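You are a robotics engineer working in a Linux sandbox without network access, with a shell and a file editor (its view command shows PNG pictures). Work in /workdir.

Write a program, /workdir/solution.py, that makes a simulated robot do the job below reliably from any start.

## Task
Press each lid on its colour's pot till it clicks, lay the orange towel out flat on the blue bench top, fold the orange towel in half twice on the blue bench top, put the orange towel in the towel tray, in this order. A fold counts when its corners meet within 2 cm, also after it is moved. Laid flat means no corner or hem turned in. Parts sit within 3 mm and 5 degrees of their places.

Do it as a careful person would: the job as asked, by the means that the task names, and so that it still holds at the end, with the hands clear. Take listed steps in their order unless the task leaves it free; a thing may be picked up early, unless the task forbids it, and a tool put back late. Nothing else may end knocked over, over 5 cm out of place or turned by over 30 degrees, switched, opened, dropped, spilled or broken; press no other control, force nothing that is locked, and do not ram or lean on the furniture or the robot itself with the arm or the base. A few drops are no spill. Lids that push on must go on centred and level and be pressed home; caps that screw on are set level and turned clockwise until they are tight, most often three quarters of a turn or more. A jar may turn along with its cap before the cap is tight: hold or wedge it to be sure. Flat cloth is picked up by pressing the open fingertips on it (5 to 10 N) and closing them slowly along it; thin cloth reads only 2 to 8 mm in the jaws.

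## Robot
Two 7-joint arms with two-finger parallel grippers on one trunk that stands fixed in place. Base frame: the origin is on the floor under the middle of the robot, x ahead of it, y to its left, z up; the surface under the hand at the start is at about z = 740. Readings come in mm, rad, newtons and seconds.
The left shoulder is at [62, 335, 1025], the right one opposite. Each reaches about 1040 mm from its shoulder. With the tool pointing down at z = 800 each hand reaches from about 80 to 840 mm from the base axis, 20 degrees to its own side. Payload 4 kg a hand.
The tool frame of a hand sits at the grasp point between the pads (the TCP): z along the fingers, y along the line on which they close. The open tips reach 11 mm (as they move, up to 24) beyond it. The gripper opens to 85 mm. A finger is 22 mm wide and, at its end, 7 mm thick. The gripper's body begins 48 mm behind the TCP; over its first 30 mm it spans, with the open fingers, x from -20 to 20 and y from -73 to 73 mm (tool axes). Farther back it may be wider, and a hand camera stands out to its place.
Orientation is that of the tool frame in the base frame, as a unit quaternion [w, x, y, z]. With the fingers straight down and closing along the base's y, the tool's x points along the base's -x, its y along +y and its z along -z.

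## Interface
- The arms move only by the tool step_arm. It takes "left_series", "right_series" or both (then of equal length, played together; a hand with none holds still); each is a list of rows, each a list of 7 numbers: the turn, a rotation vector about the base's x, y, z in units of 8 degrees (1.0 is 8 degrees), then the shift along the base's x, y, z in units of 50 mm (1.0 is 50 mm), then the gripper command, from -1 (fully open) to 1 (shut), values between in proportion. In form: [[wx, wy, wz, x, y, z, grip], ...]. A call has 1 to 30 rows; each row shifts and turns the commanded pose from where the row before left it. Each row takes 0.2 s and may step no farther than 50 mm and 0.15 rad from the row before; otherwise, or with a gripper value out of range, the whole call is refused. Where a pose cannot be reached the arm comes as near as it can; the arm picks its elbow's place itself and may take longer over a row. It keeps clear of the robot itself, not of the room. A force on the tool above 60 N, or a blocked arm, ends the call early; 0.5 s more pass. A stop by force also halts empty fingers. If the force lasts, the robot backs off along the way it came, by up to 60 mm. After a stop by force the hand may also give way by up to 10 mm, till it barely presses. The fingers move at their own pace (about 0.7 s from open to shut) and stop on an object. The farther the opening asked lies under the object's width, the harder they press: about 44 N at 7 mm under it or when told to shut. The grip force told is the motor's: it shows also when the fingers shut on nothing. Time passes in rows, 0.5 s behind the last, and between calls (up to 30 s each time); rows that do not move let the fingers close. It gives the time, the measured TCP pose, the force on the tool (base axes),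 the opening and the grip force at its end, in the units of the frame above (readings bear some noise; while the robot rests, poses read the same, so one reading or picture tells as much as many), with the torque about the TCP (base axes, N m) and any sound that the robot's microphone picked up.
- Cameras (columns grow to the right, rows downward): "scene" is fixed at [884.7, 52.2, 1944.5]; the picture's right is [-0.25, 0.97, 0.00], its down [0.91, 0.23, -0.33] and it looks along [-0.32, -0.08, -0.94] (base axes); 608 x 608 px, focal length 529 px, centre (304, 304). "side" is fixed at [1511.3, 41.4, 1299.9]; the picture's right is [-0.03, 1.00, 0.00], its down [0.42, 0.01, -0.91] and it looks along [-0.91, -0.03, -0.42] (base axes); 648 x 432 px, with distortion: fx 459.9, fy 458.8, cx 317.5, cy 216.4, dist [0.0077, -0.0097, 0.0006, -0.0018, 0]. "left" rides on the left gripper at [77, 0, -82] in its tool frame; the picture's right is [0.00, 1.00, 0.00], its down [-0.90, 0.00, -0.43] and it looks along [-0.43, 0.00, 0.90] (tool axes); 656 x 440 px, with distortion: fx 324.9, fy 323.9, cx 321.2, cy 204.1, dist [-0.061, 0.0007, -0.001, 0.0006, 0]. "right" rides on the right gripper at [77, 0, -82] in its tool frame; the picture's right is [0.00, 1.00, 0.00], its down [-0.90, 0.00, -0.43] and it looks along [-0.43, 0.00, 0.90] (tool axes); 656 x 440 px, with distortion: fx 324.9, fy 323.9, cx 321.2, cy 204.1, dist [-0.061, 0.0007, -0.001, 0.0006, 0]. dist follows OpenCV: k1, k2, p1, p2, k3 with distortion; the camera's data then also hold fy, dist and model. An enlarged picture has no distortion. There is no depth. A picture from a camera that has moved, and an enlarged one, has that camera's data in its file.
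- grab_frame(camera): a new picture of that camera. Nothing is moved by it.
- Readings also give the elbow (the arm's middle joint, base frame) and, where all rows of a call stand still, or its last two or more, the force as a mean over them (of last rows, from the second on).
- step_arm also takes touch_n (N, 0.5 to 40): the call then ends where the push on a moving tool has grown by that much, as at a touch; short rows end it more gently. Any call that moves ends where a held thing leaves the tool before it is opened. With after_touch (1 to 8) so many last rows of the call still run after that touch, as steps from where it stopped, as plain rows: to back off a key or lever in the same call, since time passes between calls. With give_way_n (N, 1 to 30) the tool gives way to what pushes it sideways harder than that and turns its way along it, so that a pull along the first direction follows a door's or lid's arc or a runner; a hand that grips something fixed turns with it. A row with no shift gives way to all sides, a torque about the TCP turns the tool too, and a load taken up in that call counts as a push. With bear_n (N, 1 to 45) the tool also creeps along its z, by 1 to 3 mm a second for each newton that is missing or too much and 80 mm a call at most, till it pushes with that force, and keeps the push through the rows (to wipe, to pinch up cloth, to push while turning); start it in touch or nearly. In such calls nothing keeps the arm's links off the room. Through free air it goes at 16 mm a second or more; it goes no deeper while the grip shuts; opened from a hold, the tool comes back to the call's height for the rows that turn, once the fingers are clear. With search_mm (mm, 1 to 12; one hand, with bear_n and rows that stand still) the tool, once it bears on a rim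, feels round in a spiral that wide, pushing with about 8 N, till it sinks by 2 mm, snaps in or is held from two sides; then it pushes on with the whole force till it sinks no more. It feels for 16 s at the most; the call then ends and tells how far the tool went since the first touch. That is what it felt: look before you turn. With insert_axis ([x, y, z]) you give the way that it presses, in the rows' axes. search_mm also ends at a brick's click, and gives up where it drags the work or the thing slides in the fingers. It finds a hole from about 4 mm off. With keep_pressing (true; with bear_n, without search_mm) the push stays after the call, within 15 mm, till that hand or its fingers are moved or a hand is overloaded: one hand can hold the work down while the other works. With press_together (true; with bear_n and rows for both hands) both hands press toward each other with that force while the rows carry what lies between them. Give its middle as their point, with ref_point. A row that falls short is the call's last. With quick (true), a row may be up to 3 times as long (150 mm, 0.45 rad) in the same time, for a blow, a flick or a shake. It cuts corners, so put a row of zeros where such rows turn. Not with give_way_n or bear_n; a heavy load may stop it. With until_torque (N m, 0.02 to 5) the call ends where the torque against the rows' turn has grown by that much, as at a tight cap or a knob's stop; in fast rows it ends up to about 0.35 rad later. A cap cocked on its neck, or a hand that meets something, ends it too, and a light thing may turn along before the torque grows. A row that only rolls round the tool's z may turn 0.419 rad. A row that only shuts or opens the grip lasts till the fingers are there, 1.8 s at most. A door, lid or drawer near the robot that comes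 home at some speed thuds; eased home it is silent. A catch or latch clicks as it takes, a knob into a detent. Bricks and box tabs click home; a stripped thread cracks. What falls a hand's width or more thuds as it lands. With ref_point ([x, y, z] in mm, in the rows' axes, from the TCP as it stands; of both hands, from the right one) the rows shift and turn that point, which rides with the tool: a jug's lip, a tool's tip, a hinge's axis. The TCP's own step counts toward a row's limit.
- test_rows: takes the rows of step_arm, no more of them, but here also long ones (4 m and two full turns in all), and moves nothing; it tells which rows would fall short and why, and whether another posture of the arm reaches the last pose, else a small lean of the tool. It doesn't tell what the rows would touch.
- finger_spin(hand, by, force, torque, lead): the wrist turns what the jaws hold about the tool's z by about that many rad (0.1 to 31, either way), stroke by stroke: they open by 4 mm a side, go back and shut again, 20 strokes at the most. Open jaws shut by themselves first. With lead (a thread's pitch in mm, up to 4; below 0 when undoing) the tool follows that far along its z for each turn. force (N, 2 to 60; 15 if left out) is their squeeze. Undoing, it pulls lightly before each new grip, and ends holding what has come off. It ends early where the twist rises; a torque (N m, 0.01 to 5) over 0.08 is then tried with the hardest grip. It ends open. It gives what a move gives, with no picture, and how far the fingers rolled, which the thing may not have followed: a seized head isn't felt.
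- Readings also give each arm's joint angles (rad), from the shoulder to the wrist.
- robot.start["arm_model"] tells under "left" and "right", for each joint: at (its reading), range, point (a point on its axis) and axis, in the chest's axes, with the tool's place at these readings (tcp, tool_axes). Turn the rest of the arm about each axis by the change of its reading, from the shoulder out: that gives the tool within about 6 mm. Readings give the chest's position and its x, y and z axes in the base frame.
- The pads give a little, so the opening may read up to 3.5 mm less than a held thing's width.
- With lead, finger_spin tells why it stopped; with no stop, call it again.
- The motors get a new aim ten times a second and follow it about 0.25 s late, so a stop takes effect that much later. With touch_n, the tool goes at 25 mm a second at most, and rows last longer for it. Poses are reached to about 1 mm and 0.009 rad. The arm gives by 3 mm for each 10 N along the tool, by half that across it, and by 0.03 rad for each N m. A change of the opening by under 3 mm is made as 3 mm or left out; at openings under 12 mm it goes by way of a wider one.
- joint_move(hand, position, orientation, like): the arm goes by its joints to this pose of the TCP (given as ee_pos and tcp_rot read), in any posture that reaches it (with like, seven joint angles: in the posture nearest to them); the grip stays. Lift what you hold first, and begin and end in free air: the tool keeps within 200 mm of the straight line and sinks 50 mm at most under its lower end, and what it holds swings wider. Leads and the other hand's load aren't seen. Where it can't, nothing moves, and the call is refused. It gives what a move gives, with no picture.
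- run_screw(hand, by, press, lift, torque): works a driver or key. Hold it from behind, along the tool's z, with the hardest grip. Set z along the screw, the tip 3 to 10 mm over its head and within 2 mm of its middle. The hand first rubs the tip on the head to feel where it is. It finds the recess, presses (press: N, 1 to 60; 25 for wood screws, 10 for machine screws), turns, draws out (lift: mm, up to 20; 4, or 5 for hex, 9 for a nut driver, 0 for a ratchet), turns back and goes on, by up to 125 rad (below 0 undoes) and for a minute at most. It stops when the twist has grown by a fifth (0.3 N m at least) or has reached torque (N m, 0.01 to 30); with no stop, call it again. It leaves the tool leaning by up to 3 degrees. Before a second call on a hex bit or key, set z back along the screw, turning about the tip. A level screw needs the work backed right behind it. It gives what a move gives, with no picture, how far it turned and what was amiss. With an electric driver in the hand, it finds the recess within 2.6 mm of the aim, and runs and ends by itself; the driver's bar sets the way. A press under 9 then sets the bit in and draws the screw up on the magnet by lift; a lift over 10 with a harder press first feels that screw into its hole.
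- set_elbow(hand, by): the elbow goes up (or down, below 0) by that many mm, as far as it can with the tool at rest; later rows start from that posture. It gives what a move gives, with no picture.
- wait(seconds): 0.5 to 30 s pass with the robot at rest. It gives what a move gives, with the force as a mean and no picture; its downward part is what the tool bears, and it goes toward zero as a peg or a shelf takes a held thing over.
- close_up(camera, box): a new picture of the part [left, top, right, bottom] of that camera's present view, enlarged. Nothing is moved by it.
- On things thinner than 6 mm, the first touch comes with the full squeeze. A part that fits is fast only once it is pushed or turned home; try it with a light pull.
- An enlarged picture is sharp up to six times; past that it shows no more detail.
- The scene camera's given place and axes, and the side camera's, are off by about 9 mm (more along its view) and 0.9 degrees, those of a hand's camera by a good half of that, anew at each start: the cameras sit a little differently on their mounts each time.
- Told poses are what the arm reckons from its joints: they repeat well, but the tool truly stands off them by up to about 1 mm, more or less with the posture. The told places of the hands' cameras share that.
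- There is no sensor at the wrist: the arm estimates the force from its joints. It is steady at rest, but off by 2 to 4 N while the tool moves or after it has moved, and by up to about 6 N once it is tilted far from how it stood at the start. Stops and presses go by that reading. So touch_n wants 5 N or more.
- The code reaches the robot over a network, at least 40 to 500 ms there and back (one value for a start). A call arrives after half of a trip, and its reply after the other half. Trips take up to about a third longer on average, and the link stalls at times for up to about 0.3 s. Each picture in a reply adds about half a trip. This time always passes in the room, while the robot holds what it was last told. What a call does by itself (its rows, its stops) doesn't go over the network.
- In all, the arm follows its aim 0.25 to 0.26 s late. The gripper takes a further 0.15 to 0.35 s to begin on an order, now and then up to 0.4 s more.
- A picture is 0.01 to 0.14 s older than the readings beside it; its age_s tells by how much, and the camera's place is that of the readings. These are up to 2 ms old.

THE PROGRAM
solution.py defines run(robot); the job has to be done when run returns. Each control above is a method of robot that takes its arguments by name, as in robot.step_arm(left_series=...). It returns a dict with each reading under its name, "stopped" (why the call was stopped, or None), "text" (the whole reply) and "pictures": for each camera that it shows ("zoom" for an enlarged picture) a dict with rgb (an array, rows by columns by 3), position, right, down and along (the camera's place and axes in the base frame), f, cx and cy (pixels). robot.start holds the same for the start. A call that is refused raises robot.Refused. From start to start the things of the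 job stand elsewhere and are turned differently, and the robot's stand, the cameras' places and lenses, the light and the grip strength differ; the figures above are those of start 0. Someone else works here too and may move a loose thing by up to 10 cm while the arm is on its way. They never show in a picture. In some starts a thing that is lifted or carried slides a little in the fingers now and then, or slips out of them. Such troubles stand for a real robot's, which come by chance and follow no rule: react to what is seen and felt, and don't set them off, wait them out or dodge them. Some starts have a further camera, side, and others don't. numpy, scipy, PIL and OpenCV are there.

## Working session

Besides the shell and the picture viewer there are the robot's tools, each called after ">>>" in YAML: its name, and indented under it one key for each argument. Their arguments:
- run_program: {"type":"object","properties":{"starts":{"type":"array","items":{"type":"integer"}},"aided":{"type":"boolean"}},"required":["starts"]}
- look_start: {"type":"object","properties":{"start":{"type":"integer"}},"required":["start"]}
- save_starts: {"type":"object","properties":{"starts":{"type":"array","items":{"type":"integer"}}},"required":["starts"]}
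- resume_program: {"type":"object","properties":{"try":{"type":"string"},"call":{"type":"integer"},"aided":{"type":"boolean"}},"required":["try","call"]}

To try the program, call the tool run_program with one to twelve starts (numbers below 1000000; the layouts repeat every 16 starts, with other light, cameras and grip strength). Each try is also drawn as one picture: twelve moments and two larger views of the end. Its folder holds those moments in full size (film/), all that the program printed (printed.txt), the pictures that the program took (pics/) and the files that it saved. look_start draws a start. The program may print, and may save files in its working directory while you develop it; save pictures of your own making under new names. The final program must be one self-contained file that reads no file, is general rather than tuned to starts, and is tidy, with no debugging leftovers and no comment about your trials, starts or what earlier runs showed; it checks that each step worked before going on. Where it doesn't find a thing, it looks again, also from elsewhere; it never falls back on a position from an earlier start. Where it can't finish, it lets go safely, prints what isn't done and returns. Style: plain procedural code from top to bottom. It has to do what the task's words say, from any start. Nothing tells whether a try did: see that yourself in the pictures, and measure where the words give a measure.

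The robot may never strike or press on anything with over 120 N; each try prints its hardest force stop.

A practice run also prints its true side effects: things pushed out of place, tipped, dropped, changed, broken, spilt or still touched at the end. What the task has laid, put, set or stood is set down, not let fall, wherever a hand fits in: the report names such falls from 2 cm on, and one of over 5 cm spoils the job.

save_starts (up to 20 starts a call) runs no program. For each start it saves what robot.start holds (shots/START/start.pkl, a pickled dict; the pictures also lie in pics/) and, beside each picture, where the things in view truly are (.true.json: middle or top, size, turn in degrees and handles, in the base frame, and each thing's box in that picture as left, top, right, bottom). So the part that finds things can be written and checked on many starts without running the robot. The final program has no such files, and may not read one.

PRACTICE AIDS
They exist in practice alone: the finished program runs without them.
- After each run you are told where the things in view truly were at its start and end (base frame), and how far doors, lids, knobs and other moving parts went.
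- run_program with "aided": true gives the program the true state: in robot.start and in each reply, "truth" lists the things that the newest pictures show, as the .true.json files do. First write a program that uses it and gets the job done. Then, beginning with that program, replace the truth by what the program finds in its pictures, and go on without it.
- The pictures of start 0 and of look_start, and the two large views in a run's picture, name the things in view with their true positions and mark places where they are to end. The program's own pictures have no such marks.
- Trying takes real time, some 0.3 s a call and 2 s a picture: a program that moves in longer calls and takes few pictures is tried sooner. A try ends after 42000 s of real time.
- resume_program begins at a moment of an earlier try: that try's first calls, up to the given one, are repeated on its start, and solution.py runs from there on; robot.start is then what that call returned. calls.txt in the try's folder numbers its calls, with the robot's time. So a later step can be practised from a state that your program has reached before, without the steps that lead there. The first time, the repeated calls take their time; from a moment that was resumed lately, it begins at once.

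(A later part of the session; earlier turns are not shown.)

```bash
cd /workdir; cat src/50_handling.py src/70_fold.py src/90_run.py
```

```text
# ---------------------------------------------------------------- handling the towel
#
# A grip is a place, the direction along which the fingers close there, and the direction in which the cloth is to
# lead off toward the other hand. Cloth buckles best along its weave, so the fingers close along an edge if one shows.

PINCH_OPENING = 40.0
NIP_OPENING = 24.0   # takes up only the top one of several layers
EASING = 14.0        # how far a new pinch is lifted before its thickness is read
HEM_INSET, SIDE_INSET = 28.0, 18.0   # how far in from the hem and from the side a corner is pinched


class Lost(Exception):
    """The towel is not held, or does not lie, as it should."""


def thickness(hand):
    return float(reading(hand, "gripper_width"))


def has_cloth(hand):
    return aim[hand][6] == 0 and thickness(hand) >= 0.8


def fingertips(hand):
    return aim[hand][:3] + tool_axes(aim[hand])[:, 2] * tip_reach(aim[hand][6])


def tips_pose(place, height, yaw, opening, lean):
    """The pose that has its fingertips over a place, their lowest edge that high above the bench."""
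    at = pose(place, BENCH + height + 11 * np.sin(np.radians(length(lean))), yaw, opening, lean)
    return shifted(at, -tool_axes(at)[:, 2] * tip_reach(opening))


def level_pose(hand, place, height, yaw, opening, lean=(0, 0)):
    """A pose with both fingertips equally high, as near that yaw and lean as the reach allows."""
    outward = bearing(hand, place)
    askew = wrap(yaw - outward, 180)
    for swivel in range(0, 91, 10):
        eased = np.sign(askew) * min(swivel, abs(askew))
        way = heading(outward + askew - eased)
        for tilt in sorted(range(-24, 25 + swivel // 3, 2), key=lambda tilt: abs(tilt - way @ lean)):
            at = tips_pose(place, height, yaw - eased, opening, tilt * way)
            if within_reach(hand, at) and within_reach(hand, shifted(at, [0, 0, 45])):
                return at
    raise Lost


def holding(hand, place, height, lead, lean=(0, 0)):
    """The pose that holds the pinched cloth over a place, leading off from the fingers along `lead`."""
    outward = bearing(hand, place)
    yaw = outward + 180 + np.clip(wrap(angle_of(lead) - state["twist"][hand] - outward - 180), -140, 140)
    for tilt in sorted(range(-30, 82, 2), key=abs):
        at = tips_pose(place, height, yaw, 0, lean + tilt * heading(outward))
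        if within_reach(hand, at):
            break
    return at


def kept_apart(places, pose_for):
    """Poses over a place for each hand, leant apart as far as wrists and cameras need; a far hand leans least."""
    for lean in range(0, 32, 2):
        toward = {hand: unit(places.get(OTHER[hand], place) - place) for hand, place in places.items()}
        poses = {hand: pose_for(hand, lean * min(1, 1 + way[0]) * way) for hand, way in toward.items()}
        wrists = [at[:3] - HAND_LENGTH * tool_axes(at)[:, 2] for at in poses.values()]
        cameras = [at[:3] + tool_axes(at) @ CAMERA_PLACE for at in poses.values()]
        if len(poses) == 1 or (length(wrists[0] - wrists[1]) > 240 and length(cameras[0] - cameras[1]) > 110):
            break
    return poses


def both_holding(middle, height, span, line=90.0):
    """Both hands either side of a place, `line` pointing from the right one to the left one."""
    places = {hand: middle + SIDE[hand] * heading(line) * span / 2 for hand in HANDS}
    return kept_apart(places, lambda hand, lean: holding(hand, places[hand], height, -SIDE[hand] * heading(line), lean))


def pinch_yaw(hand, place, closing, lead):
    """Of the two yaws that close the fingers along a direction, the one that leaves the wrist room to turn."""
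    wanted = angle_of(lead) + 180 + 45 * SIDE[hand]
    middle = bearing(hand, place) + 180
    turn = wrap(wanted + wrap(angle_of(closing) + 90 - wanted, 180) - middle)
    return middle + (turn if abs(turn) <= 118 else wrap(turn + 180))


def pressing_poses(grips, opening):
    """The poses that put the fingertips on the bench at these grips."""
    return kept_apart({hand: grip[0] for hand, grip in grips.items()},
                      lambda hand, lean: level_pose(hand, grips[hand][0], -2, pinch_yaw(hand, *grips[hand]), opening, lean))


def hover(poses, plan):
    """Brings the hands over these poses; tells whether the towel still lies as in the plan, if there is one."""
    if not all(travel(hand, shifted(at, [0, 0, 45]), height=at[2] + 90) for hand, at in poses.items()):
        raise Lost
    return plan is None or undisturbed(plan, poses)


def touch_down(poses, pile, plan=None):
    """Brings the fingertips down on cloth at most `pile` high, unless it has been moved; tells whether it did."""
    if not hover(poses, plan):
        return False
    move({hand: shifted(at, [0, 0, pile + 6]) for hand, at in poses.items()}, step=20)
    move(poses, step=5, touch_n=6)
    return True


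def finger_rows(hands, opening, pace, drift=None):
    """Legs that open or shut the fingers by `pace` a row, their tips level; each hand shifts by its drift meanwhile."""
    before = max(aim[hand][6] for hand in hands)
    legs = []
    for part in np.linspace(0, 1, round(abs(opening - before) / pace) + 1)[1:]:
        width = before + part * (opening - before)
        sink = tip_reach(before) - tip_reach(width)
        # Rows that also shift a little do not wait for the fingers, which then move evenly.
        legs.append({hand: shifted(aim[hand], sink * tool_axes(aim[hand])[:, 2]
                                   + part * np.append(drift[hand] if drift else (0.5, 0), 0), width) for hand in hands})
    return legs


def work_fingers(hands, opening, force, drift=None):
    """Opens or shuts the fingers slowly while they press on the cloth."""
    move({"rows": 2}, *finger_rows(hands, opening, 5, drift), bear_n=force)


def ease_up(grips):
    """Lifts new holds a little: the fingers only shut fully, and show what they have, once they are off the bench."""
    halfway, lifted = ({hand: shifted(aim[hand], [0, 0, part * EASING]) for hand in grips} for part in (0.5, 1))
    move(halfway, {"rows": 1}, lifted, {"rows": 1}, step=EASING / 4)
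    for hand, (place, closing, lead) in grips.items():
        state["twist"][hand] = angle_of(lead) - aim[hand][5]
        note('pinched', hand, np.round(place), 'w', thickness(hand), 'g', reading(hand, 'grasp_force'), 'lean', round(length(aim[hand][3:5])), 'twist', round(wrap(state['twist'][hand])))  #dev


def ease_down(hands):
    move({hand: shifted(aim[hand], [0, 0, -EASING]) for hand in hands}, step=EASING / 4)


def withdraw(hands):
    move({hand: shifted(aim[hand], -50 * tool_axes(aim[hand])[:, 2]) for hand in hands}, step=17)


def let_go(hands, opening=50.0):
    set_opening(hands, opening)
    withdraw(hands)


def undo_pinch(hands, opening):
    """Presses the pinched cloth on the bench again, and spreads it with the opening fingers."""
    ease_down(hands)
    work_fingers(hands, opening, 6)
    withdraw(hands)


def pinch(grips, pile, plan=None, opening=PINCH_OPENING):
    """Presses the open fingertips on the cloth and closes them along it; tells whether each hand holds a fold."""
    if not touch_down(pressing_poses(grips, opening), pile, plan):
        return False
    work_fingers(grips, 0, 9)
    ease_up(grips)
    if all(thickness(hand) > 1 for hand in grips):
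        return True
    undo_pinch(grips, opening)
    return False


def smooth_out(strokes, pile):
    """Sets two fingertips down at a place and spreads them: one holds the cloth, the other wipes it outward."""
    grips = {hand: (place + 6 * outward, outward, -outward) for hand, (place, outward) in strokes.items()}
    poses = pressing_poses(grips, 12)
    closing = {hand: heading(at[5] + 90) for hand, at in poses.items()}
    outward = {hand: way * np.sign(way @ strokes[hand][1]) for hand, way in closing.items()}
    touch_down({hand: shifted(at, [0, 0, 0, *(2 * outward[hand])]) for hand, at in poses.items()}, pile)
    work_fingers(strokes, 70, 7, {hand: 29 * way for hand, way in outward.items()})
    withdraw(strokes)
    report('smoothed')  #dev


def fingers_fit(place, closing):
    reach = PINCH_OPENING / 2 + 14
    return all(room_at(point) > 3 for point in patch(place, closing, (-reach, 0, reach), left_of(closing), (-13, 13)))


def corner_grip(corner, deep=False):
    """A grip at a point of the outline where the fingers have room, or None."""
    tip, hem, side, inward = (corner[part] for part in ("tip", "hem", "side", "inward"))
    grips = [(tip + depth * inward, heading(angle_of(inward) + turn), inward)
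             for depth in (32, 44, 56) for turn in (0, 30, -30, 60, -60)]
    if corner["woven"] and deep:
        grips.insert(0, (tip + 60 * inward, side, inward))
    elif corner["woven"]:
        grips[:0] = [(tip + (SIDE_INSET + more) * hem + (HEM_INSET + further) * side, side, hem)
                     for more, further in ((0, 0), (12, 0), (0, 12))]
    return next((grip for grip in grips if fingers_fit(*grip[:2])), None)


def take_corner(hand, corner, deep=False, first_opening=PINCH_OPENING):
    """Looks closely at a point of the outline and pinches it up; gives it as seen then, or None."""
    expected = corner["tip"]
    for opening in (first_opening, PINCH_OPENING):
        grip = corner_grip(corner, deep)
        if grip is None:
            return None
        turn = wrap(pinch_yaw(hand, *grip) - bearing(hand, grip[0]) - 180)
        plan = plan_of(look(hand, corner["tip"] + 10 * corner["inward"], BENCH, 250, np.clip(turn, -90, 90)))
        close = [seen for seen in corners_of(plan) if length(seen["tip"] - expected) < 45]
        note('examine', hand, np.round(corner['tip']), [(np.round(c['tip']), c['flaws']) for c in close])  #dev
        if close and close[0]["flaw"] < max(1, corner["flaw"]):
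            corner = close[0]
        elif close:
            corner = dict(corner, tip=nearest([seen["tip"] for seen in close], expected, 45))
        grip = corner_grip(corner, deep)
        if grip is None or not share(plan, "cloth", grip[0]):
            return None
        if pinch({hand: grip}, 14.0 if corner["flaw"] < 1 else 30.0, opening=opening):
            return corner
    return None


def carry(*legs, step=40.0):
    """Moves hands that hold the towel, and makes sure that they still do."""
    arrived = move(*legs, step=step)
    if not arrived or not all(has_cloth(hand) for hand in HANDS if any(hand in leg for leg in legs)):
        raise Lost


def held_line():
    """Middle, span and direction of the line from the right hand's fingertips to the left one's."""
    left, right = fingertips("left")[:2], fingertips("right")[:2]
    return (left + right) / 2, length(left - right), angle_of(left - right)


def hoist(to, height, span, line):
    """Lifts the towel with both hands till it hangs free, then takes it over a place."""
    middle, _, start = held_line()
    turn = wrap(line - start)
    carry({hand: leant_out(hand, shifted(aim[hand], [0, 0, 20])) for hand in HANDS}, step=10)
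    carry(*[both_holding(middle + part ** 2 * (to - middle), 20 + min(1, 1.6 * part) * (height - 20), span,
                         start + part * turn) for part in np.linspace(0, 1, 9)[1:]], step=32)


def tauten(middle, height, most):
    """Draws the hands apart till the cloth between them pulls; gives a span that keeps it nearly taut."""
    taut = not move(both_holding(middle, height, most), step=2.5, touch_n=8)
    span = held_line()[1] - 7 * taut
    note('taut', taut, round(span), reading('left', 'ft_force'), reading('right', 'ft_force'))  #dev
    return span


def laying_path(end, direction, hanging, last_height=5.0):
    """Places and heights for a hold that lets hanging cloth touch down trailing, and lays it out up to `end`."""
    stations = [(1.25 * hanging + 70, hanging + 7), (hanging + 10, hanging - 18), (hanging - 40, hanging - 38),
                (40, 28), (0, last_height)]
    return [(end - way * direction, height) for way, height in stations]


def put_down():
    """Lowers whatever the hands still hold onto the free strip of bench and lets go of it."""
    holders = [hand for hand in HANDS if has_cloth(hand)]
    if len(holders) == 2:
        move(both_holding(strip_place(330), 330, min(held_line()[1], 240)))
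    for hand in HANDS:
        if hand not in holders[:1] and length(aim[hand][:3] - rest_pose(hand)[:3]) > 30:
            let_go([hand])
            park(hand)
    for hand in holders[:1]:
        lead = (0, -SIDE[hand])
        move({hand: leant_out(hand, shifted(aim[hand], [0, 0, max(0.0, 930 - aim[hand][2])]))},
             {hand: holding(hand, strip_place(400), 420, lead)}, {hand: holding(hand, strip_place(130), 20, lead), "step": 30})
        let_go([hand])


# ---------------------------------------------------------------- folding it and putting it away

FOLDED_ONCE = np.array([TOWEL_WIDTH, TOWEL_LENGTH / 2])
FOLDED_TWICE = np.array([TOWEL_LENGTH / 2, TOWEL_WIDTH / 2])
FOLDED_DROP = TOWEL_WIDTH / 2 - 22   # how far the towel hangs down from a hold on its last crease
GRIP_MARGIN = 20.0                   # between a hold on a crease and the towel's edge
TOWEL_TIME = 850.0                   # seconds after which no fresh attempt at the towel is begun

# Two ways to leave a crease, as steps outward, upward and in the opening: tipping its ridge over, or letting it sink.
TIPPING = ((5, 0, 10), (10, 1, 20), (15, 2, 30), (22, 5, 30), (29, 9, 30), (34, 16, 30), (36, 32, 30), (36, 60, 30))
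SINKING = ((3, 0, 10), (6, 1, 20), (8, 2, 30), (8, 10, 30), (8, 30, 30), (8, 55, 30))


def neatly_folded(shape, sizes):
    """Whether the layers lie on each other so well that they cover hardly more than one of them does."""
    excess = shape["sizes"] - sizes
    return -18 < excess.min() and excess.max() < 10 and max(*shape["ends"], *shape["gaps"]) < 13 and shape["stray"] < 4


def grips_along(middle, line, size):
    """A grip at either end of a line across the towel."""
    return {hand: (middle + SIDE[hand] * line * (size / 2 - GRIP_MARGIN), left_of(line), -SIDE[hand] * line)
            for hand in HANDS}


def holds_all_layers():
    """The left hand holds where the first fold joins the layers; the right one, at the hems, needs them all."""
    return 1 < thickness("left") < 9 and 3.3 < thickness("right") < 9


def leave_crease(outward, steps):
    move(*[{hand: leant_out(hand, shifted(aim[hand], [*(way * outward), rise], opening)) for hand in HANDS}
           for way, rise, opening in steps])
    report('released')  #dev


def lay_folded(path, line):
    """Lifts the pinched crease till the halves hang together, and lays them out along a path."""
    span = held_line()[1]
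    hoist(path[0][0], path[0][1] + 18, span, line)
    report('hanging')  #dev
    carry(both_holding(*path[0], span, line), {"rows": 3}, step=20)
    side_view()  #dev
    carry(*[both_holding(*station, span, line) for station in path[1:]], step=20)
    report('laid')  #dev


def fold_across(plan):
    """Folds the flat towel hem to hem, with the crease away from the robot; gives its plan."""
    for _ in range(3):
        shape = shape_of(plan)
        if not lies_flat(shape):
            break
        grips = grips_along(shape["centre"], left_of(shape["along"]), TOWEL_WIDTH)
        grips = {hand: (on_stripe(plan, place, closing), closing, lead) for hand, (place, closing, lead) in grips.items()}
        if pinch(grips, 8, plan):
            crease = strip_place(max(232, 560 - state["near"]))
            lay_folded(laying_path(crease, heading(0), TOWEL_LENGTH / 2 - 8), 90)
            leave_crease(heading(0), TIPPING)
            return overview(430, crease - [100, 0])
        plan = overview()
    raise Lost


def grips_from_hem(hem, line, inset):
    """A grip at either end of a line from the hems to the first crease, the near fingers beginning `inset` in."""
    return {"right": (hem + (inset + FINGER_WIDTH / 2) * line, left_of(line), line),
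            "left": (hem + (FOLDED_ONCE[1] - 14) * line, left_of(line), -line)}


def pinch_both_layers(plan, hem, line, inset):
    """Pinches up the doubled towel; loose layers only move as one where the fingertips press on their very edge."""
    if not hover(pressing_poses(grips_from_hem(hem, line, inset), PINCH_OPENING), plan):
        return False
    hem = edge_near(plan_of(snap("right"), BENCH + 1), hem, line)
    note('hem', hem, inset)  #dev
    if not pinch(grips_from_hem(hem, line, inset), 10):
        return False
    if holds_all_layers():
        return True
    undo_pinch(HANDS, PINCH_OPENING)
    return False


def fold_again(plan):
    """Folds the doubled towel side to side, with the crease to the right; gives its plan."""
    for inset in (2, 4, 0, 6, 2):
        shape = shape_of(plan)
        if not neatly_folded(shape, FOLDED_ONCE):
            break
        line = left_of(shape["along"]) * np.sign(left_of(shape["along"])[0])
        if pinch_both_layers(plan, shape["centre"] - shape["sizes"][1] / 2 * line, line, inset):
            crease = np.array([shape["centre"][0], state["middle"] - 20])
            lay_folded(laying_path(crease, heading(-90), FOLDED_DROP, 20), 0)
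            leave_crease(heading(-90), SINKING)
            return overview(400, crease + [0, 50])
        plan = overview(430, shape["centre"])
    raise Lost


def grip_crease(grips, plan):
    """Takes the roll that the last crease makes by its faces, without pressing; tells whether it has all layers."""
    poses = {hand: shifted(at, [0, 0, 9]) for hand, at in pressing_poses(grips, PINCH_OPENING).items()}
    if not hover(poses, plan):
        return False
    move(poses, step=10)
    move(*finger_rows(HANDS, 0, 8), {"rows": 2})
    ease_up(grips)
    if holds_all_layers():
        return True
    ease_down(HANDS)
    let_go(HANDS, PINCH_OPENING)
    return False


def lay_in_tray():
    """Lowers the hanging towel just inside the tray's left wall, and lays it out across from there."""
    centre, along, _ = state["tray"]
    span, line, across = held_line()[1], angle_of(along), left_of(along)
    hoist(centre + 92 * across, FOLDED_DROP + 62, span, line)
    report('hanging')  #dev
    carry({"rows": 2}, both_holding(centre + 92 * across, FOLDED_DROP + 10, span, line), step=20)
    side_view()  #dev
    stations = ((42, FOLDED_DROP - 14), (15, FOLDED_DROP - 34), (-18, 64), (-38, 36), (-60, 24))
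    carry(*[both_holding(centre + way * across, height, span, line) for way, height in stations], step=15)
    report('laid')  #dev
    leave_crease(-across, SINKING)
    move({hand: leant_out(hand, shifted(aim[hand], -110 * tool_axes(aim[hand])[:, 2])) for hand in HANDS})


def put_in_tray(plan):
    """Takes the folded towel by its last crease into the tray, and checks that it lies there as neatly."""
    find_tray([state["tray"][0]] + tray_spots())
    for _ in range(4):
        shape = shape_of(plan)
        if not neatly_folded(shape, FOLDED_TWICE):
            break
        line = shape["along"]
        end = shape["centre"] - shape["sizes"][0] / 2 * line - (shape["sizes"][1] / 2 - 10) * left_of(line)
        if grip_crease(grips_from_hem(end, line, 4), plan):
            lay_in_tray()
            shape = shape_of(overview(400, state["tray"][0]))
            if neatly_folded(shape, FOLDED_TWICE) and max(outside("tray", corner) for corner in shape["corners"]) < 0:
                return
            break
        plan = overview(400, shape["centre"])
    raise Lost


def see_to_towel():
    """Spreads, folds and puts away the towel, beginning again wherever a step has gone wrong."""
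    find_free_strip()
    state["deadline"] = state["reply"]["time"] + TOWEL_TIME
    for attempt in range(5):
        plan = spread_towel(stacked=attempt > 0)
        note('STAGE flat')  #dev
        try:
            plan = fold_across(plan)
            note('STAGE fold1')  #dev
            plan = fold_again(plan)
            note('STAGE fold2')  #dev
            put_in_tray(plan)
            note('STAGE tray')  #dev
            return
        except Lost:
            note('LOST', __import__('traceback').format_exc().split('File')[-2:])  #dev
            put_down()
    raise Trouble("the towel did not come out neatly folded")


def run(robot):
    robot = Trace(robot); globals()['note'] = robot.note  #dev
    take_over(robot)
    steps = [(cap_pots, "pressing all lids on"), (see_to_towel, "spreading and folding the towel and putting it in the tray")]
    try:
        while steps:
            steps[0][0]()
            del steps[0]
        print("The lids are on, and the towel lies folded in the tray.")
    except Trouble as trouble:
        print(f"Stopped, as {trouble}. Not done:", "; ".join(words for _, words in steps))
    for hand in HANDS:
        park(hand)


def side_view():  #dev
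    if 'side' in state["robot"].start["pictures"]: state["robot"].grab_frame(camera="side")  #dev
def report(tag):  #dev
    for t in state['reply'].get('truth', []):  #dev
        if t['name'] == 'orange towel':  #dev
            o = np.array(t['own_corners']); d = lambda i, j: round(length(o[i] - o[j]))  #dev
            note('REPORT', tag, 'hems', d(0, 1), d(3, 2), 'sides', d(0, 3), d(1, 2), 'diag', d(0, 2), d(1, 3), 'top', t['top_z'], 'open', t['lies_open'], np.round(o - [0, 0, 740]).astype(int).tolist())  #dev
```

```bash
cd /workdir; cat src/60_spread.py src/40_towelsight.py
```

```text
# ---------------------------------------------------------------- laying it out flat

HEM_SPAN = TOWEL_WIDTH - 2 * SIDE_INSET   # between two holds on the corners of a hem
HEM_DROP = TOWEL_LENGTH - HEM_INSET - 8   # how far the towel hangs down from them
CLEAN = 0.8                               # the most flaw that a corner may have to be trusted as one of the towel's own


def hand_for(corner):
    """The hand that, holding this corner, has the hem hanging on the robot's side of its fingers."""
    return "left" if left_of(corner["hem"]) @ corner["side"] > 0 else "right"


def can_pinch(hand, corner):
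    try:
        pressing_poses({hand: corner_grip(corner)}, PINCH_OPENING)
    except Lost:
        return False
    return True


def take_hold(plan, stacked, skip):
    """Pinches the towel at its best corner after `skip` of them; gives the hand, and whether that corner is clean."""
    corners = [corner for corner in corners_of(plan) if corner_grip(corner)]
    for corner in (corners[skip:] + corners[:skip])[:4]:
        fitting = hand_for(corner) if corner["woven"] else "left" if corner["inward"][1] < 0 else "right"
        hand = fitting if can_pinch(fitting, corner) else OTHER[fitting]
        park(OTHER[hand])
        taken = take_corner(hand, corner, first_opening=PINCH_OPENING if corner["woven"] and not stacked else NIP_OPENING)
        if taken:
            return hand, taken["flaw"] < CLEAN and hand_for(taken) == hand
    raise Lost


def trail_out(hand):
    """Hangs the towel from a hand and trails it out on the bench; gives the corners at its end, the best first."""
    side = SIDE[hand]
    rise = leant_out(hand, shifted(aim[hand], [0, 0, max(0.0, 930 - aim[hand][2])]))
    carry({hand: rise}, {hand: holding(hand, strip_place(210, -side * 140), 530, (0, -side))}, {"rows": 3})
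    carry({hand: holding(hand, strip_place(210, side * 120), 270, (0, -side))},
          {hand: holding(hand, strip_place(210, side * 225), 150, (0, -side))}, step=30)
    expected = strip_place(210, -side * 60)
    plan = plan_of(look(OTHER[hand], expected, BENCH, 400, side * 90 - bearing(OTHER[hand], expected)))
    trailing = [corner for corner in corners_of(plan)
                if length(corner["tip"] - fingertips(hand)[:2]) > 215 and side * corner["inward"][1] > -0.2]
    note('trailing', [(np.round(c['tip']), c['flaws']) for c in trailing])  #dev
    return sorted(trailing, key=lambda corner: 40 * np.clip(corner["flaw"], 1, 2) + side * corner["tip"][1])


def leave_lying(hand):
    """Lowers a hold to the bench and lets go, without disturbing the rest of the towel."""
    park(OTHER[hand])
    place = np.clip(fingertips(hand)[:2], strip_place(0, -160), strip_place(600, 160))
    move({hand: holding(hand, place, 15, (0, -SIDE[hand]))}, step=30)
    let_go([hand])


def lay_as_triangle(keeper):
    """Lays the towel down from two opposite ends and lets go of one; the corners between point to the robot."""
    free, side = OTHER[keeper], SIDE[keeper]
    span = np.clip(held_line()[1] - 10, 240, 320)
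    carry(both_holding(strip_place(200), 280, span), both_holding(strip_place(150), 390, span))
    span = tauten(strip_place(150), 390, 390)
    carry(both_holding(strip_place(20), 330, span), {"rows": 2}, step=25)
    side_view()  #dev
    aside = next((side * way for way in range(-20, 90, 10)
                  if room_at(strip_place(360, side * (way - span / 2))) > 60), side * 90)
    carry(both_holding(strip_place(125), 215, span), both_holding(strip_place(320, aside), 72, span),
          both_holding(strip_place(360, aside), 68, span), step=26)
    carry({free: holding(free, strip_place(360, aside - side * (span / 2 - 15)), 20, (0, side))}, step=20)
    let_go([free])
    raise_elbow(keeper)


def take_other_end_of_hem(keeper):
    """Looks for the corner whose hem runs to the hand that holds the triangle, and pinches it with the other."""
    free, held = OTHER[keeper], fingertips(keeper)[:2]
    corners = corners_of(plan_of(look(free, held - [200, SIDE[keeper] * 150], BENCH, 380)))
    note('peaks', keeper, np.round(held), [(np.round(c['tip']), round(float(c['flaw']), 1), round(c['hem'] @ unit(held - c['tip']), 2), round(length(held - c['tip']))) for c in corners])  #dev
    for corner in corners:
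        to_keeper = held - corner["tip"]
        if corner["woven"] and corner["hem"] @ unit(to_keeper) > 0.88 and 185 < length(to_keeper) < HEM_SPAN + 4:
            return take_corner(free, corner) is not None
    return False


def take_hem_by_triangle(plan, stacked, skip):
    """Tries to get hold of both ends of a hem of the crumpled towel; where it cannot, it leaves cleaner corners bare."""
    keeper, trusted = take_hold(plan, stacked, skip)
    trailing = trail_out(keeper)
    trusted = trusted and thickness(keeper) < 3.5
    note('keeper', keeper, trusted, thickness(keeper), [round(float(c['flaw']), 1) for c in trailing])  #dev
    if trusted or all(corner["flaw"] >= CLEAN for corner in trailing):
        if any(take_corner(OTHER[keeper], corner, deep=trusted) for corner in trailing[:2]):
            lay_as_triangle(keeper)
            if take_other_end_of_hem(keeper):
                return True
    leave_lying(keeper)
    return False


def take_bare_hem(ends):
    """Pinches both ends of a hem at once; tells whether it has them."""
    left, right = sorted(ends, key=lambda end: -end["tip"][1] - 0.15 * SIDE[hand_for(end)] * TOWEL_WIDTH / 2)
    return pinch({"left": corner_grip(left), "right": corner_grip(right)}, 24)


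def lay_from_hem():
    """Lays the towel down toward the robot, till the held hem is past the bench's edge and can fall open there."""
    span = np.clip(held_line()[1], 200, HEM_SPAN - 8)
    hoist(strip_place(300), HEM_DROP + 45, span, 90)
    span = tauten(strip_place(300), HEM_DROP + 45, HEM_SPAN)
    path = laying_path(strip_place(-24), heading(180), HEM_DROP)
    carry(both_holding(path[0][0], HEM_DROP + 30, span), both_holding(*path[0], span), {"rows": 2}, step=25)
    side_view()  #dev
    beyond = strip_place(max(-50, 212 - state["near"]))
    carry(*[both_holding(*station, span) for station in path[1:-1]], both_holding(beyond, 12, span), step=24)
    report('laid')  #dev
    let_go(HANDS)


def hangs_over_edge(outline):
    """Whether the towel lies open across the bench's near edge."""
    at_edge = outline[outline[:, 0] < state["near"] + 12]
    far_end = outline[outline[:, 0] > outline[:, 0].max() - 70]
    return len(at_edge) > 0 and np.ptp(at_edge[:, 1]) > 200 and np.ptp(far_end[:, 1]) > 250


def front():
    """How far in from the near edge the hands can work on a hem."""
    return max(28, 315 - state["near"])


def draw_in(plan):
    """Presses the shut fingertips on the towel's far end and slides it till all of it is on the bench."""
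    shape = shape_of(plan)
    far = shape["corners"][np.argsort(shape["corners"][:, 0])[2:]]
    across = unit(far[0] - far[1]) * np.sign(far[0][1] - far[1][1])
    start, goal = far.mean(0) + 75 * left_of(across), strip_place(front() + TOWEL_LENGTH - 75)

    def pressing(part):
        way = unit(across + part * (heading(90) - across))
        return {hand: level_pose(hand, start + part * (goal - start) + SIDE[hand] * 122 * way, -2, 180, 0) for hand in HANDS}

    touch_down(pressing(0), 12)
    move({"rows": 2}, *[{hand: shifted(at, [0, 0, 2]) for hand, at in pressing(part).items()}
                        for part in np.linspace(0.1, 1, 10)], step=16, bear_n=7)
    withdraw(HANDS)


def lies_flat(shape):
    """Whether the towel shows its full size, straight edges and all four corners."""
    full_size = np.all(shape["sizes"] > [TOWEL_LENGTH - 6, TOWEL_WIDTH - 15])
    return full_size and shape["ends"].max() < 11 and shape["gaps"].max() < 9 and shape["stray"] < 2.5


def nearly_flat(shape):
    return np.all(shape["sizes"] > [TOWEL_LENGTH - 70, TOWEL_WIDTH - 14]) and shape["stray"] < 4.2


def smooth_corners(shape):
    """Wipes out the corners that are curled or turned in, and the near hem if that is folded back."""
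    along, folded_back = shape["along"], TOWEL_LENGTH - shape["sizes"][0]
    for end in (-1, 1):
        strokes = {}
        for corner, gap in zip(shape["corners"], shape["gaps"]):
            side = np.sign((corner - shape["centre"]) @ left_of(along))
            hand, outward = "left" if side > 0 else "right", unit(end * along + side * left_of(along))
            if end * (corner - shape["centre"]) @ along < 0:
                continue
            if end < 0 and folded_back > 12:
                strokes[hand] = (corner + (folded_back + 26) * along - side * 30 * left_of(along), -along)
            elif gap > 6:
                strokes[hand] = (corner - max(70, 2 * gap + 26) * outward, outward)
        note('strokes', end, list(strokes))  #dev
        if strokes:
            for hand in set(HANDS) - set(strokes):
                park(hand)
            smooth_out(strokes, 14)


def spread_towel(stacked):
    """Lays the towel out flat, choosing each move by how it lies; gives its plan.

    `stacked` tells that it may still be folded, so that what looks like a corner is several of them.
    """
    draws = wipes = hem_grasps = losses = 0
    while True:
        plan = overview()
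        shape = shape_of(plan)
        if lies_flat(shape):
            return plan
        stacked = stacked and not nearly_flat(shape)
        hems = [hem for hem in bare_hems(plan) if all(corner_grip(end) for end in hem)]
        try:
            if hangs_over_edge(plan["outline"]) and draws < 2 and not stacked:
                note('ACTION draw')  #dev
                draws += 1
                draw_in(plan)
            elif nearly_flat(shape) and wipes < 1:
                note('ACTION smooth')  #dev
                wipes += 1
                smooth_corners(shape)
            elif state["reply"]["time"] > state["deadline"]:
                raise Trouble("the towel could not be laid out flat in time")
            else:
                note('ACTION', hem_grasps, [[(np.round(c['tip']), round(float(c['flaw']), 1)) for c in hem] for hem in hems])  #dev
                if hems and hem_grasps < 3 and not stacked:
                    hem_grasps += 1
                    held = take_bare_hem(hems[-1 if nearly_flat(shape) else 0])
                else:
                    hem_grasps = 0
                    held = take_hem_by_triangle(plan, stacked, losses % 3)
                stacked, losses = False, 0
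                if held:
                    lay_from_hem()
                    draws = wipes = 0
        except Lost:
            note('LOST', __import__('traceback').format_exc().split('File')[-2:])  #dev
            losses += 1
            put_down()


# ---------------------------------------------------------------- seeing the towel

TOWEL_LENGTH, TOWEL_WIDTH = 426.0, 294.0


def plan_of(view, z=BENCH + 2):
    """Where a view shows orange, where cloth (stripes included) and where bare ground, and the towel's outline."""
    rgb = redrawn(view, z)
    hsv = cv2.cvtColor(rgb, cv2.COLOR_RGB2HSV)
    orange = tinted(hsv, 19, 10, 0.45)
    if orange.any():
        hue, saturation, brightness = np.median(hsv[orange], axis=0)
        orange = tinted(hsv, hue, 7, max(0.45, 0.68 * saturation)) & (hsv[..., 2] > 0.33 * brightness)
    orange = cv2.morphologyEx(orange.astype(np.uint8), cv2.MORPH_OPEN, disc_kernel(2))
    cloth = cv2.morphologyEx(orange, cv2.MORPH_CLOSE, disc_kernel(9))
    cloth = cv2.morphologyEx(cloth, cv2.MORPH_OPEN, disc_kernel(3))
    return {"orange": orange, "cloth": cloth, "bare": (cloth == 0) & (hsv[..., 2] > 0.25),
            "rgb": rgb,  #dev
            "outline": largest_outline(cloth, 2500)}


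def share(plan, layer, places):
    """The part of some places at which a layer of the plan is set."""
    rows, columns = np.round(np.reshape(places, (-1, 2)) - PLAN_ORIGIN).astype(int).T
    return plan[layer][rows.clip(0, PLAN_SHAPE[0] - 1), columns.clip(0, PLAN_SHAPE[1] - 1)].mean()


def patch(origin, first, first_steps, second, second_steps):
    return [origin + a * first + b * second for a in first_steps for b in second_steps]


def evenly_spaced(outline):
    closed = np.vstack([outline, outline[:1]])
    closed[1:-1] = (closed[:-2] + closed[1:-1] + closed[2:]) / 3
    run = np.append(0, np.cumsum(np.linalg.norm(np.diff(closed, axis=0), axis=1)))
    return np.column_stack([np.interp(np.arange(0, run[-1]), run, closed[:, axis]) for axis in (0, 1)])


def fit_line(points):
    """A point on the line, its direction from the first point to the last, and the scatter about it."""
    middle = points.mean(0)
    along, across = np.linalg.svd(points - middle, full_matrices=False)[2]
    return middle, along * np.sign(along @ (points[-1] - points[0])), np.std(points @ across)


def crossing(start, first, end, second):
    """Where the line from `start` along `first` meets that from `end` along `second`."""
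    return start + first * np.linalg.solve(np.column_stack([first, -second]), end - start)[0]


def stripe_mismatch(plan, start, hem, side):
    """Near 0 where the cloth is plain along that hem and then shows one stripe running with it."""
    profile = np.array([share(plan, "orange", patch(start, hem, range(7, 45, 2), side, [way])) for way in range(60)])
    stripe = 18 + np.argmin(profile[18:56])
    return profile[stripe] + 1 - profile[5:stripe - 10].mean()


def corners_of(plan):
    """The points that stick out of the towel's outline, those most like a corner of its own first.

    Each has its tip, the directions of its hem and side, and a flaw: under 1 for a corner that is square,
    has straight edges, lies clear on the bench and shows the first stripe along its hem.
    """
    if len(plan["outline"]) == 0:
        return []
    points = evenly_spaced(plan["outline"])
    before, after = np.roll(points, 28, 0), np.roll(points, -28, 0)
    bulge = np.linalg.norm(points - (before + after) / 2, axis=1)
    corners = []
    for index in np.argsort(-bulge):
        if bulge[index] < 9:
            break
        nearby = np.take(bulge, range(index - 20, index + 21), mode="wrap")
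        if bulge[index] < nearby.max() or not share(plan, "cloth", (before[index] + after[index]) / 2):
            continue
        (start, first, wobble), (end, second, waver) = (
            fit_line(np.take(points, index + way * np.arange(7, 52), 0, mode="wrap")) for way in (1, -1))
        skew = abs(np.degrees(np.arccos(np.clip(first @ second, -1, 1))) - 90)
        tip = points[index]
        if skew < 40:
            tip = crossing(start, first, end, second)
        mismatch, hem, side = min(((stripe_mismatch(plan, tip, hem, side), hem, side)
                                   for hem, side in ((first, second), (second, first))), key=lambda fit: fit[0])
        around = patch(tip, hem, range(0, 41, 8), side, [-8]) + patch(tip, side, range(0, 41, 8), hem, [-8])
        flaws = [skew / 20, max(wobble, waver) / 2.2, length(tip - points[index]) / 9, mismatch / 0.5,
                 (1 - share(plan, "bare", around)) / 0.4, 1.5 * (tip[0] < state["near"] + 6)]
        corners.append({"tip": tip if length(tip - points[index]) < 9 else points[index], "hem": hem, "side": side,
                        "inward": unit(hem + side), "flaw": max(flaws), "woven": max(flaws) < 1.3})
        corners[-1]['flaws'] = np.round(flaws, 2)  #dev
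    return sorted(corners, key=lambda corner: corner["flaw"])


def hem_end(plan, corner):
    """Follows a hem from its corner along the outline; gives its other end, or None if too little of it is bare."""
    points = evenly_spaced(plan["outline"])
    start = np.argmin(np.linalg.norm(points - corner["tip"], axis=1))
    track = max((np.take(points, start + way * np.arange(350), 0, mode="wrap") for way in (1, -1)),
                key=lambda track: (track[40] - track[0]) @ corner["hem"])
    for end in range(60, 330):
        back = unit(track[end - 55] - track[end])
        if unit(track[end] - track[end + 12]) @ back < np.cos(np.radians(40)):
            break
    sense = np.sign(left_of(corner["hem"]) @ corner["side"])
    stretches = [(track[way], unit(track[way + 50] - track[way])) for way in range(20, end - 80, 20)]
    striped = [stripe_mismatch(plan, place, hem, sense * left_of(hem)) < 0.5 for place, hem in stretches]
    tip, side = track[end + 4], -sense * left_of(back)
    if not 215 < length(tip - corner["tip"]) < TOWEL_WIDTH + 14 or np.mean(striped) < 0.8:
        return None
    return {"tip": tip, "hem": back, "side": side, "inward": unit(back + side), "flaw": 2.0, "woven": True}


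def bare_hems(plan):
    """The hems that lie open to the hands, the best first, each as its clean corner and its other end."""
    corners = corners_of(plan)
    hems = []
    for corner in corners:
        end = hem_end(plan, corner) if corner["flaw"] < 1.2 else None
        if end:
            match = [other for other in corners if length(other["tip"] - end["tip"]) < 16 and other["flaw"] < 1]
            hems.append((corner, match[0] if match and match[0]["hem"] @ end["hem"] > 0.8 else end))
    return sorted(hems, key=lambda hem: 20 * (hem[0]["flaw"] + hem[1]["flaw"]) - length(hem[0]["tip"] - hem[1]["tip"]))


def shape_of(plan):
    """The four-sided figure that the towel's edges make.

    It has a centre, a long axis, sizes and corners; `gaps` tells how far the cloth stays short of each corner,
    `ends` how much the lengths of facing edges differ, and `stray` how crooked the worst edge is.
    """
    points = evenly_spaced(plan["outline"])
    centre, along, sizes = box_round(points)
    edges = []
    for outward, half in zip((along, left_of(along), -along, -left_of(along)), np.tile(sizes / 2, 2)):
        ahead, aside = (points - centre) @ outward, (points - centre) @ left_of(outward)
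        abreast = np.abs(aside) < 0.7 * (sizes.sum() / 2 - half)
        on_edge = abreast & (ahead > min(half / 2, ahead[abreast].max() - 10))
        edges.append(fit_line(points[on_edge][np.argsort(aside[on_edge])]))
    corners = np.array([crossing(*edge[:2], *following[:2]) for edge, following in zip(edges, edges[1:] + edges[:1])])
    lengths = np.linalg.norm(corners - np.roll(corners, -1, 0), axis=1).reshape(2, 2)
    shape = {"centre": corners.mean(0), "along": unit(corners[0] - corners[1] + corners[3] - corners[2]),
             "sizes": lengths.mean(0), "ends": np.ptp(lengths, axis=0), "corners": corners,
             "gaps": np.linalg.norm(points - corners[:, None], axis=2).min(1), "stray": max(edge[2] for edge in edges)}
    note('shape', np.round(shape['centre']), round(angle_of(shape['along'])), *[np.round(shape[k], 1) for k in ('sizes', 'ends', 'gaps', 'stray')])  #dev
    return shape


def on_stripe(plan, place, across):
    """The place moved along `across` onto the middle of the stripe beside it."""
    ways = np.arange(-20, 21)
    pale = [1.001 - share(plan, "orange", patch(place, across, [way], left_of(across), range(-10, 11, 2)))
            for way in ways]
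    return place + across * np.average(ways, weights=pale)


def edge_near(plan, place, inward):
    """The place moved along `inward` onto the edge of the cloth beside it."""
    ways = np.arange(-15, 16)
    covered = sum(share(plan, "cloth", patch(place, inward, [way], left_of(inward), range(-12, 13, 2))) for way in ways)
    return place + inward * (ways[-1] + 1 - covered)


def undisturbed(plan, hands):
    """Whether these hands' cameras see the towel where the plan has it."""
    roomy = {"cloth": cv2.dilate(plan["cloth"], disc_kernel(12))}
    seen = [plan_of(snap(hand), BENCH + 4)["outline"] for hand in hands]
    note('undisturbed', [round(share(roomy, 'cloth', o), 3) if len(o) else None for o in seen])  #dev
    return all(len(outline) and share(roomy, "cloth", outline) > 0.9 for outline in seen)


def overview(distance=520.0, expected=None):
    """A plan of the whole towel, wherever it lies."""
    spots = [strip_place(*spot) for spot in ((230, 0), (230, 200), (230, -200), (430, 0), (230, 400), (230, -400))]
    for spot in spots if expected is None else [expected] + spots:
        for _ in range(3):
            plan = plan_of(look_down("left" if spot[1] > -120 else "right", spot, distance))
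            if len(plan["outline"]) == 0:
                break
            seen = (plan["outline"].min(0) + plan["outline"].max(0)) / 2
            if abs(seen[1] - spot[1]) < 35 and abs(seen[0] - spot[0]) < 120:
                break
            spot = seen
        if len(plan["outline"]):
            report('overview')  #dev
            return plan
    raise Trouble("the towel was not found")
```

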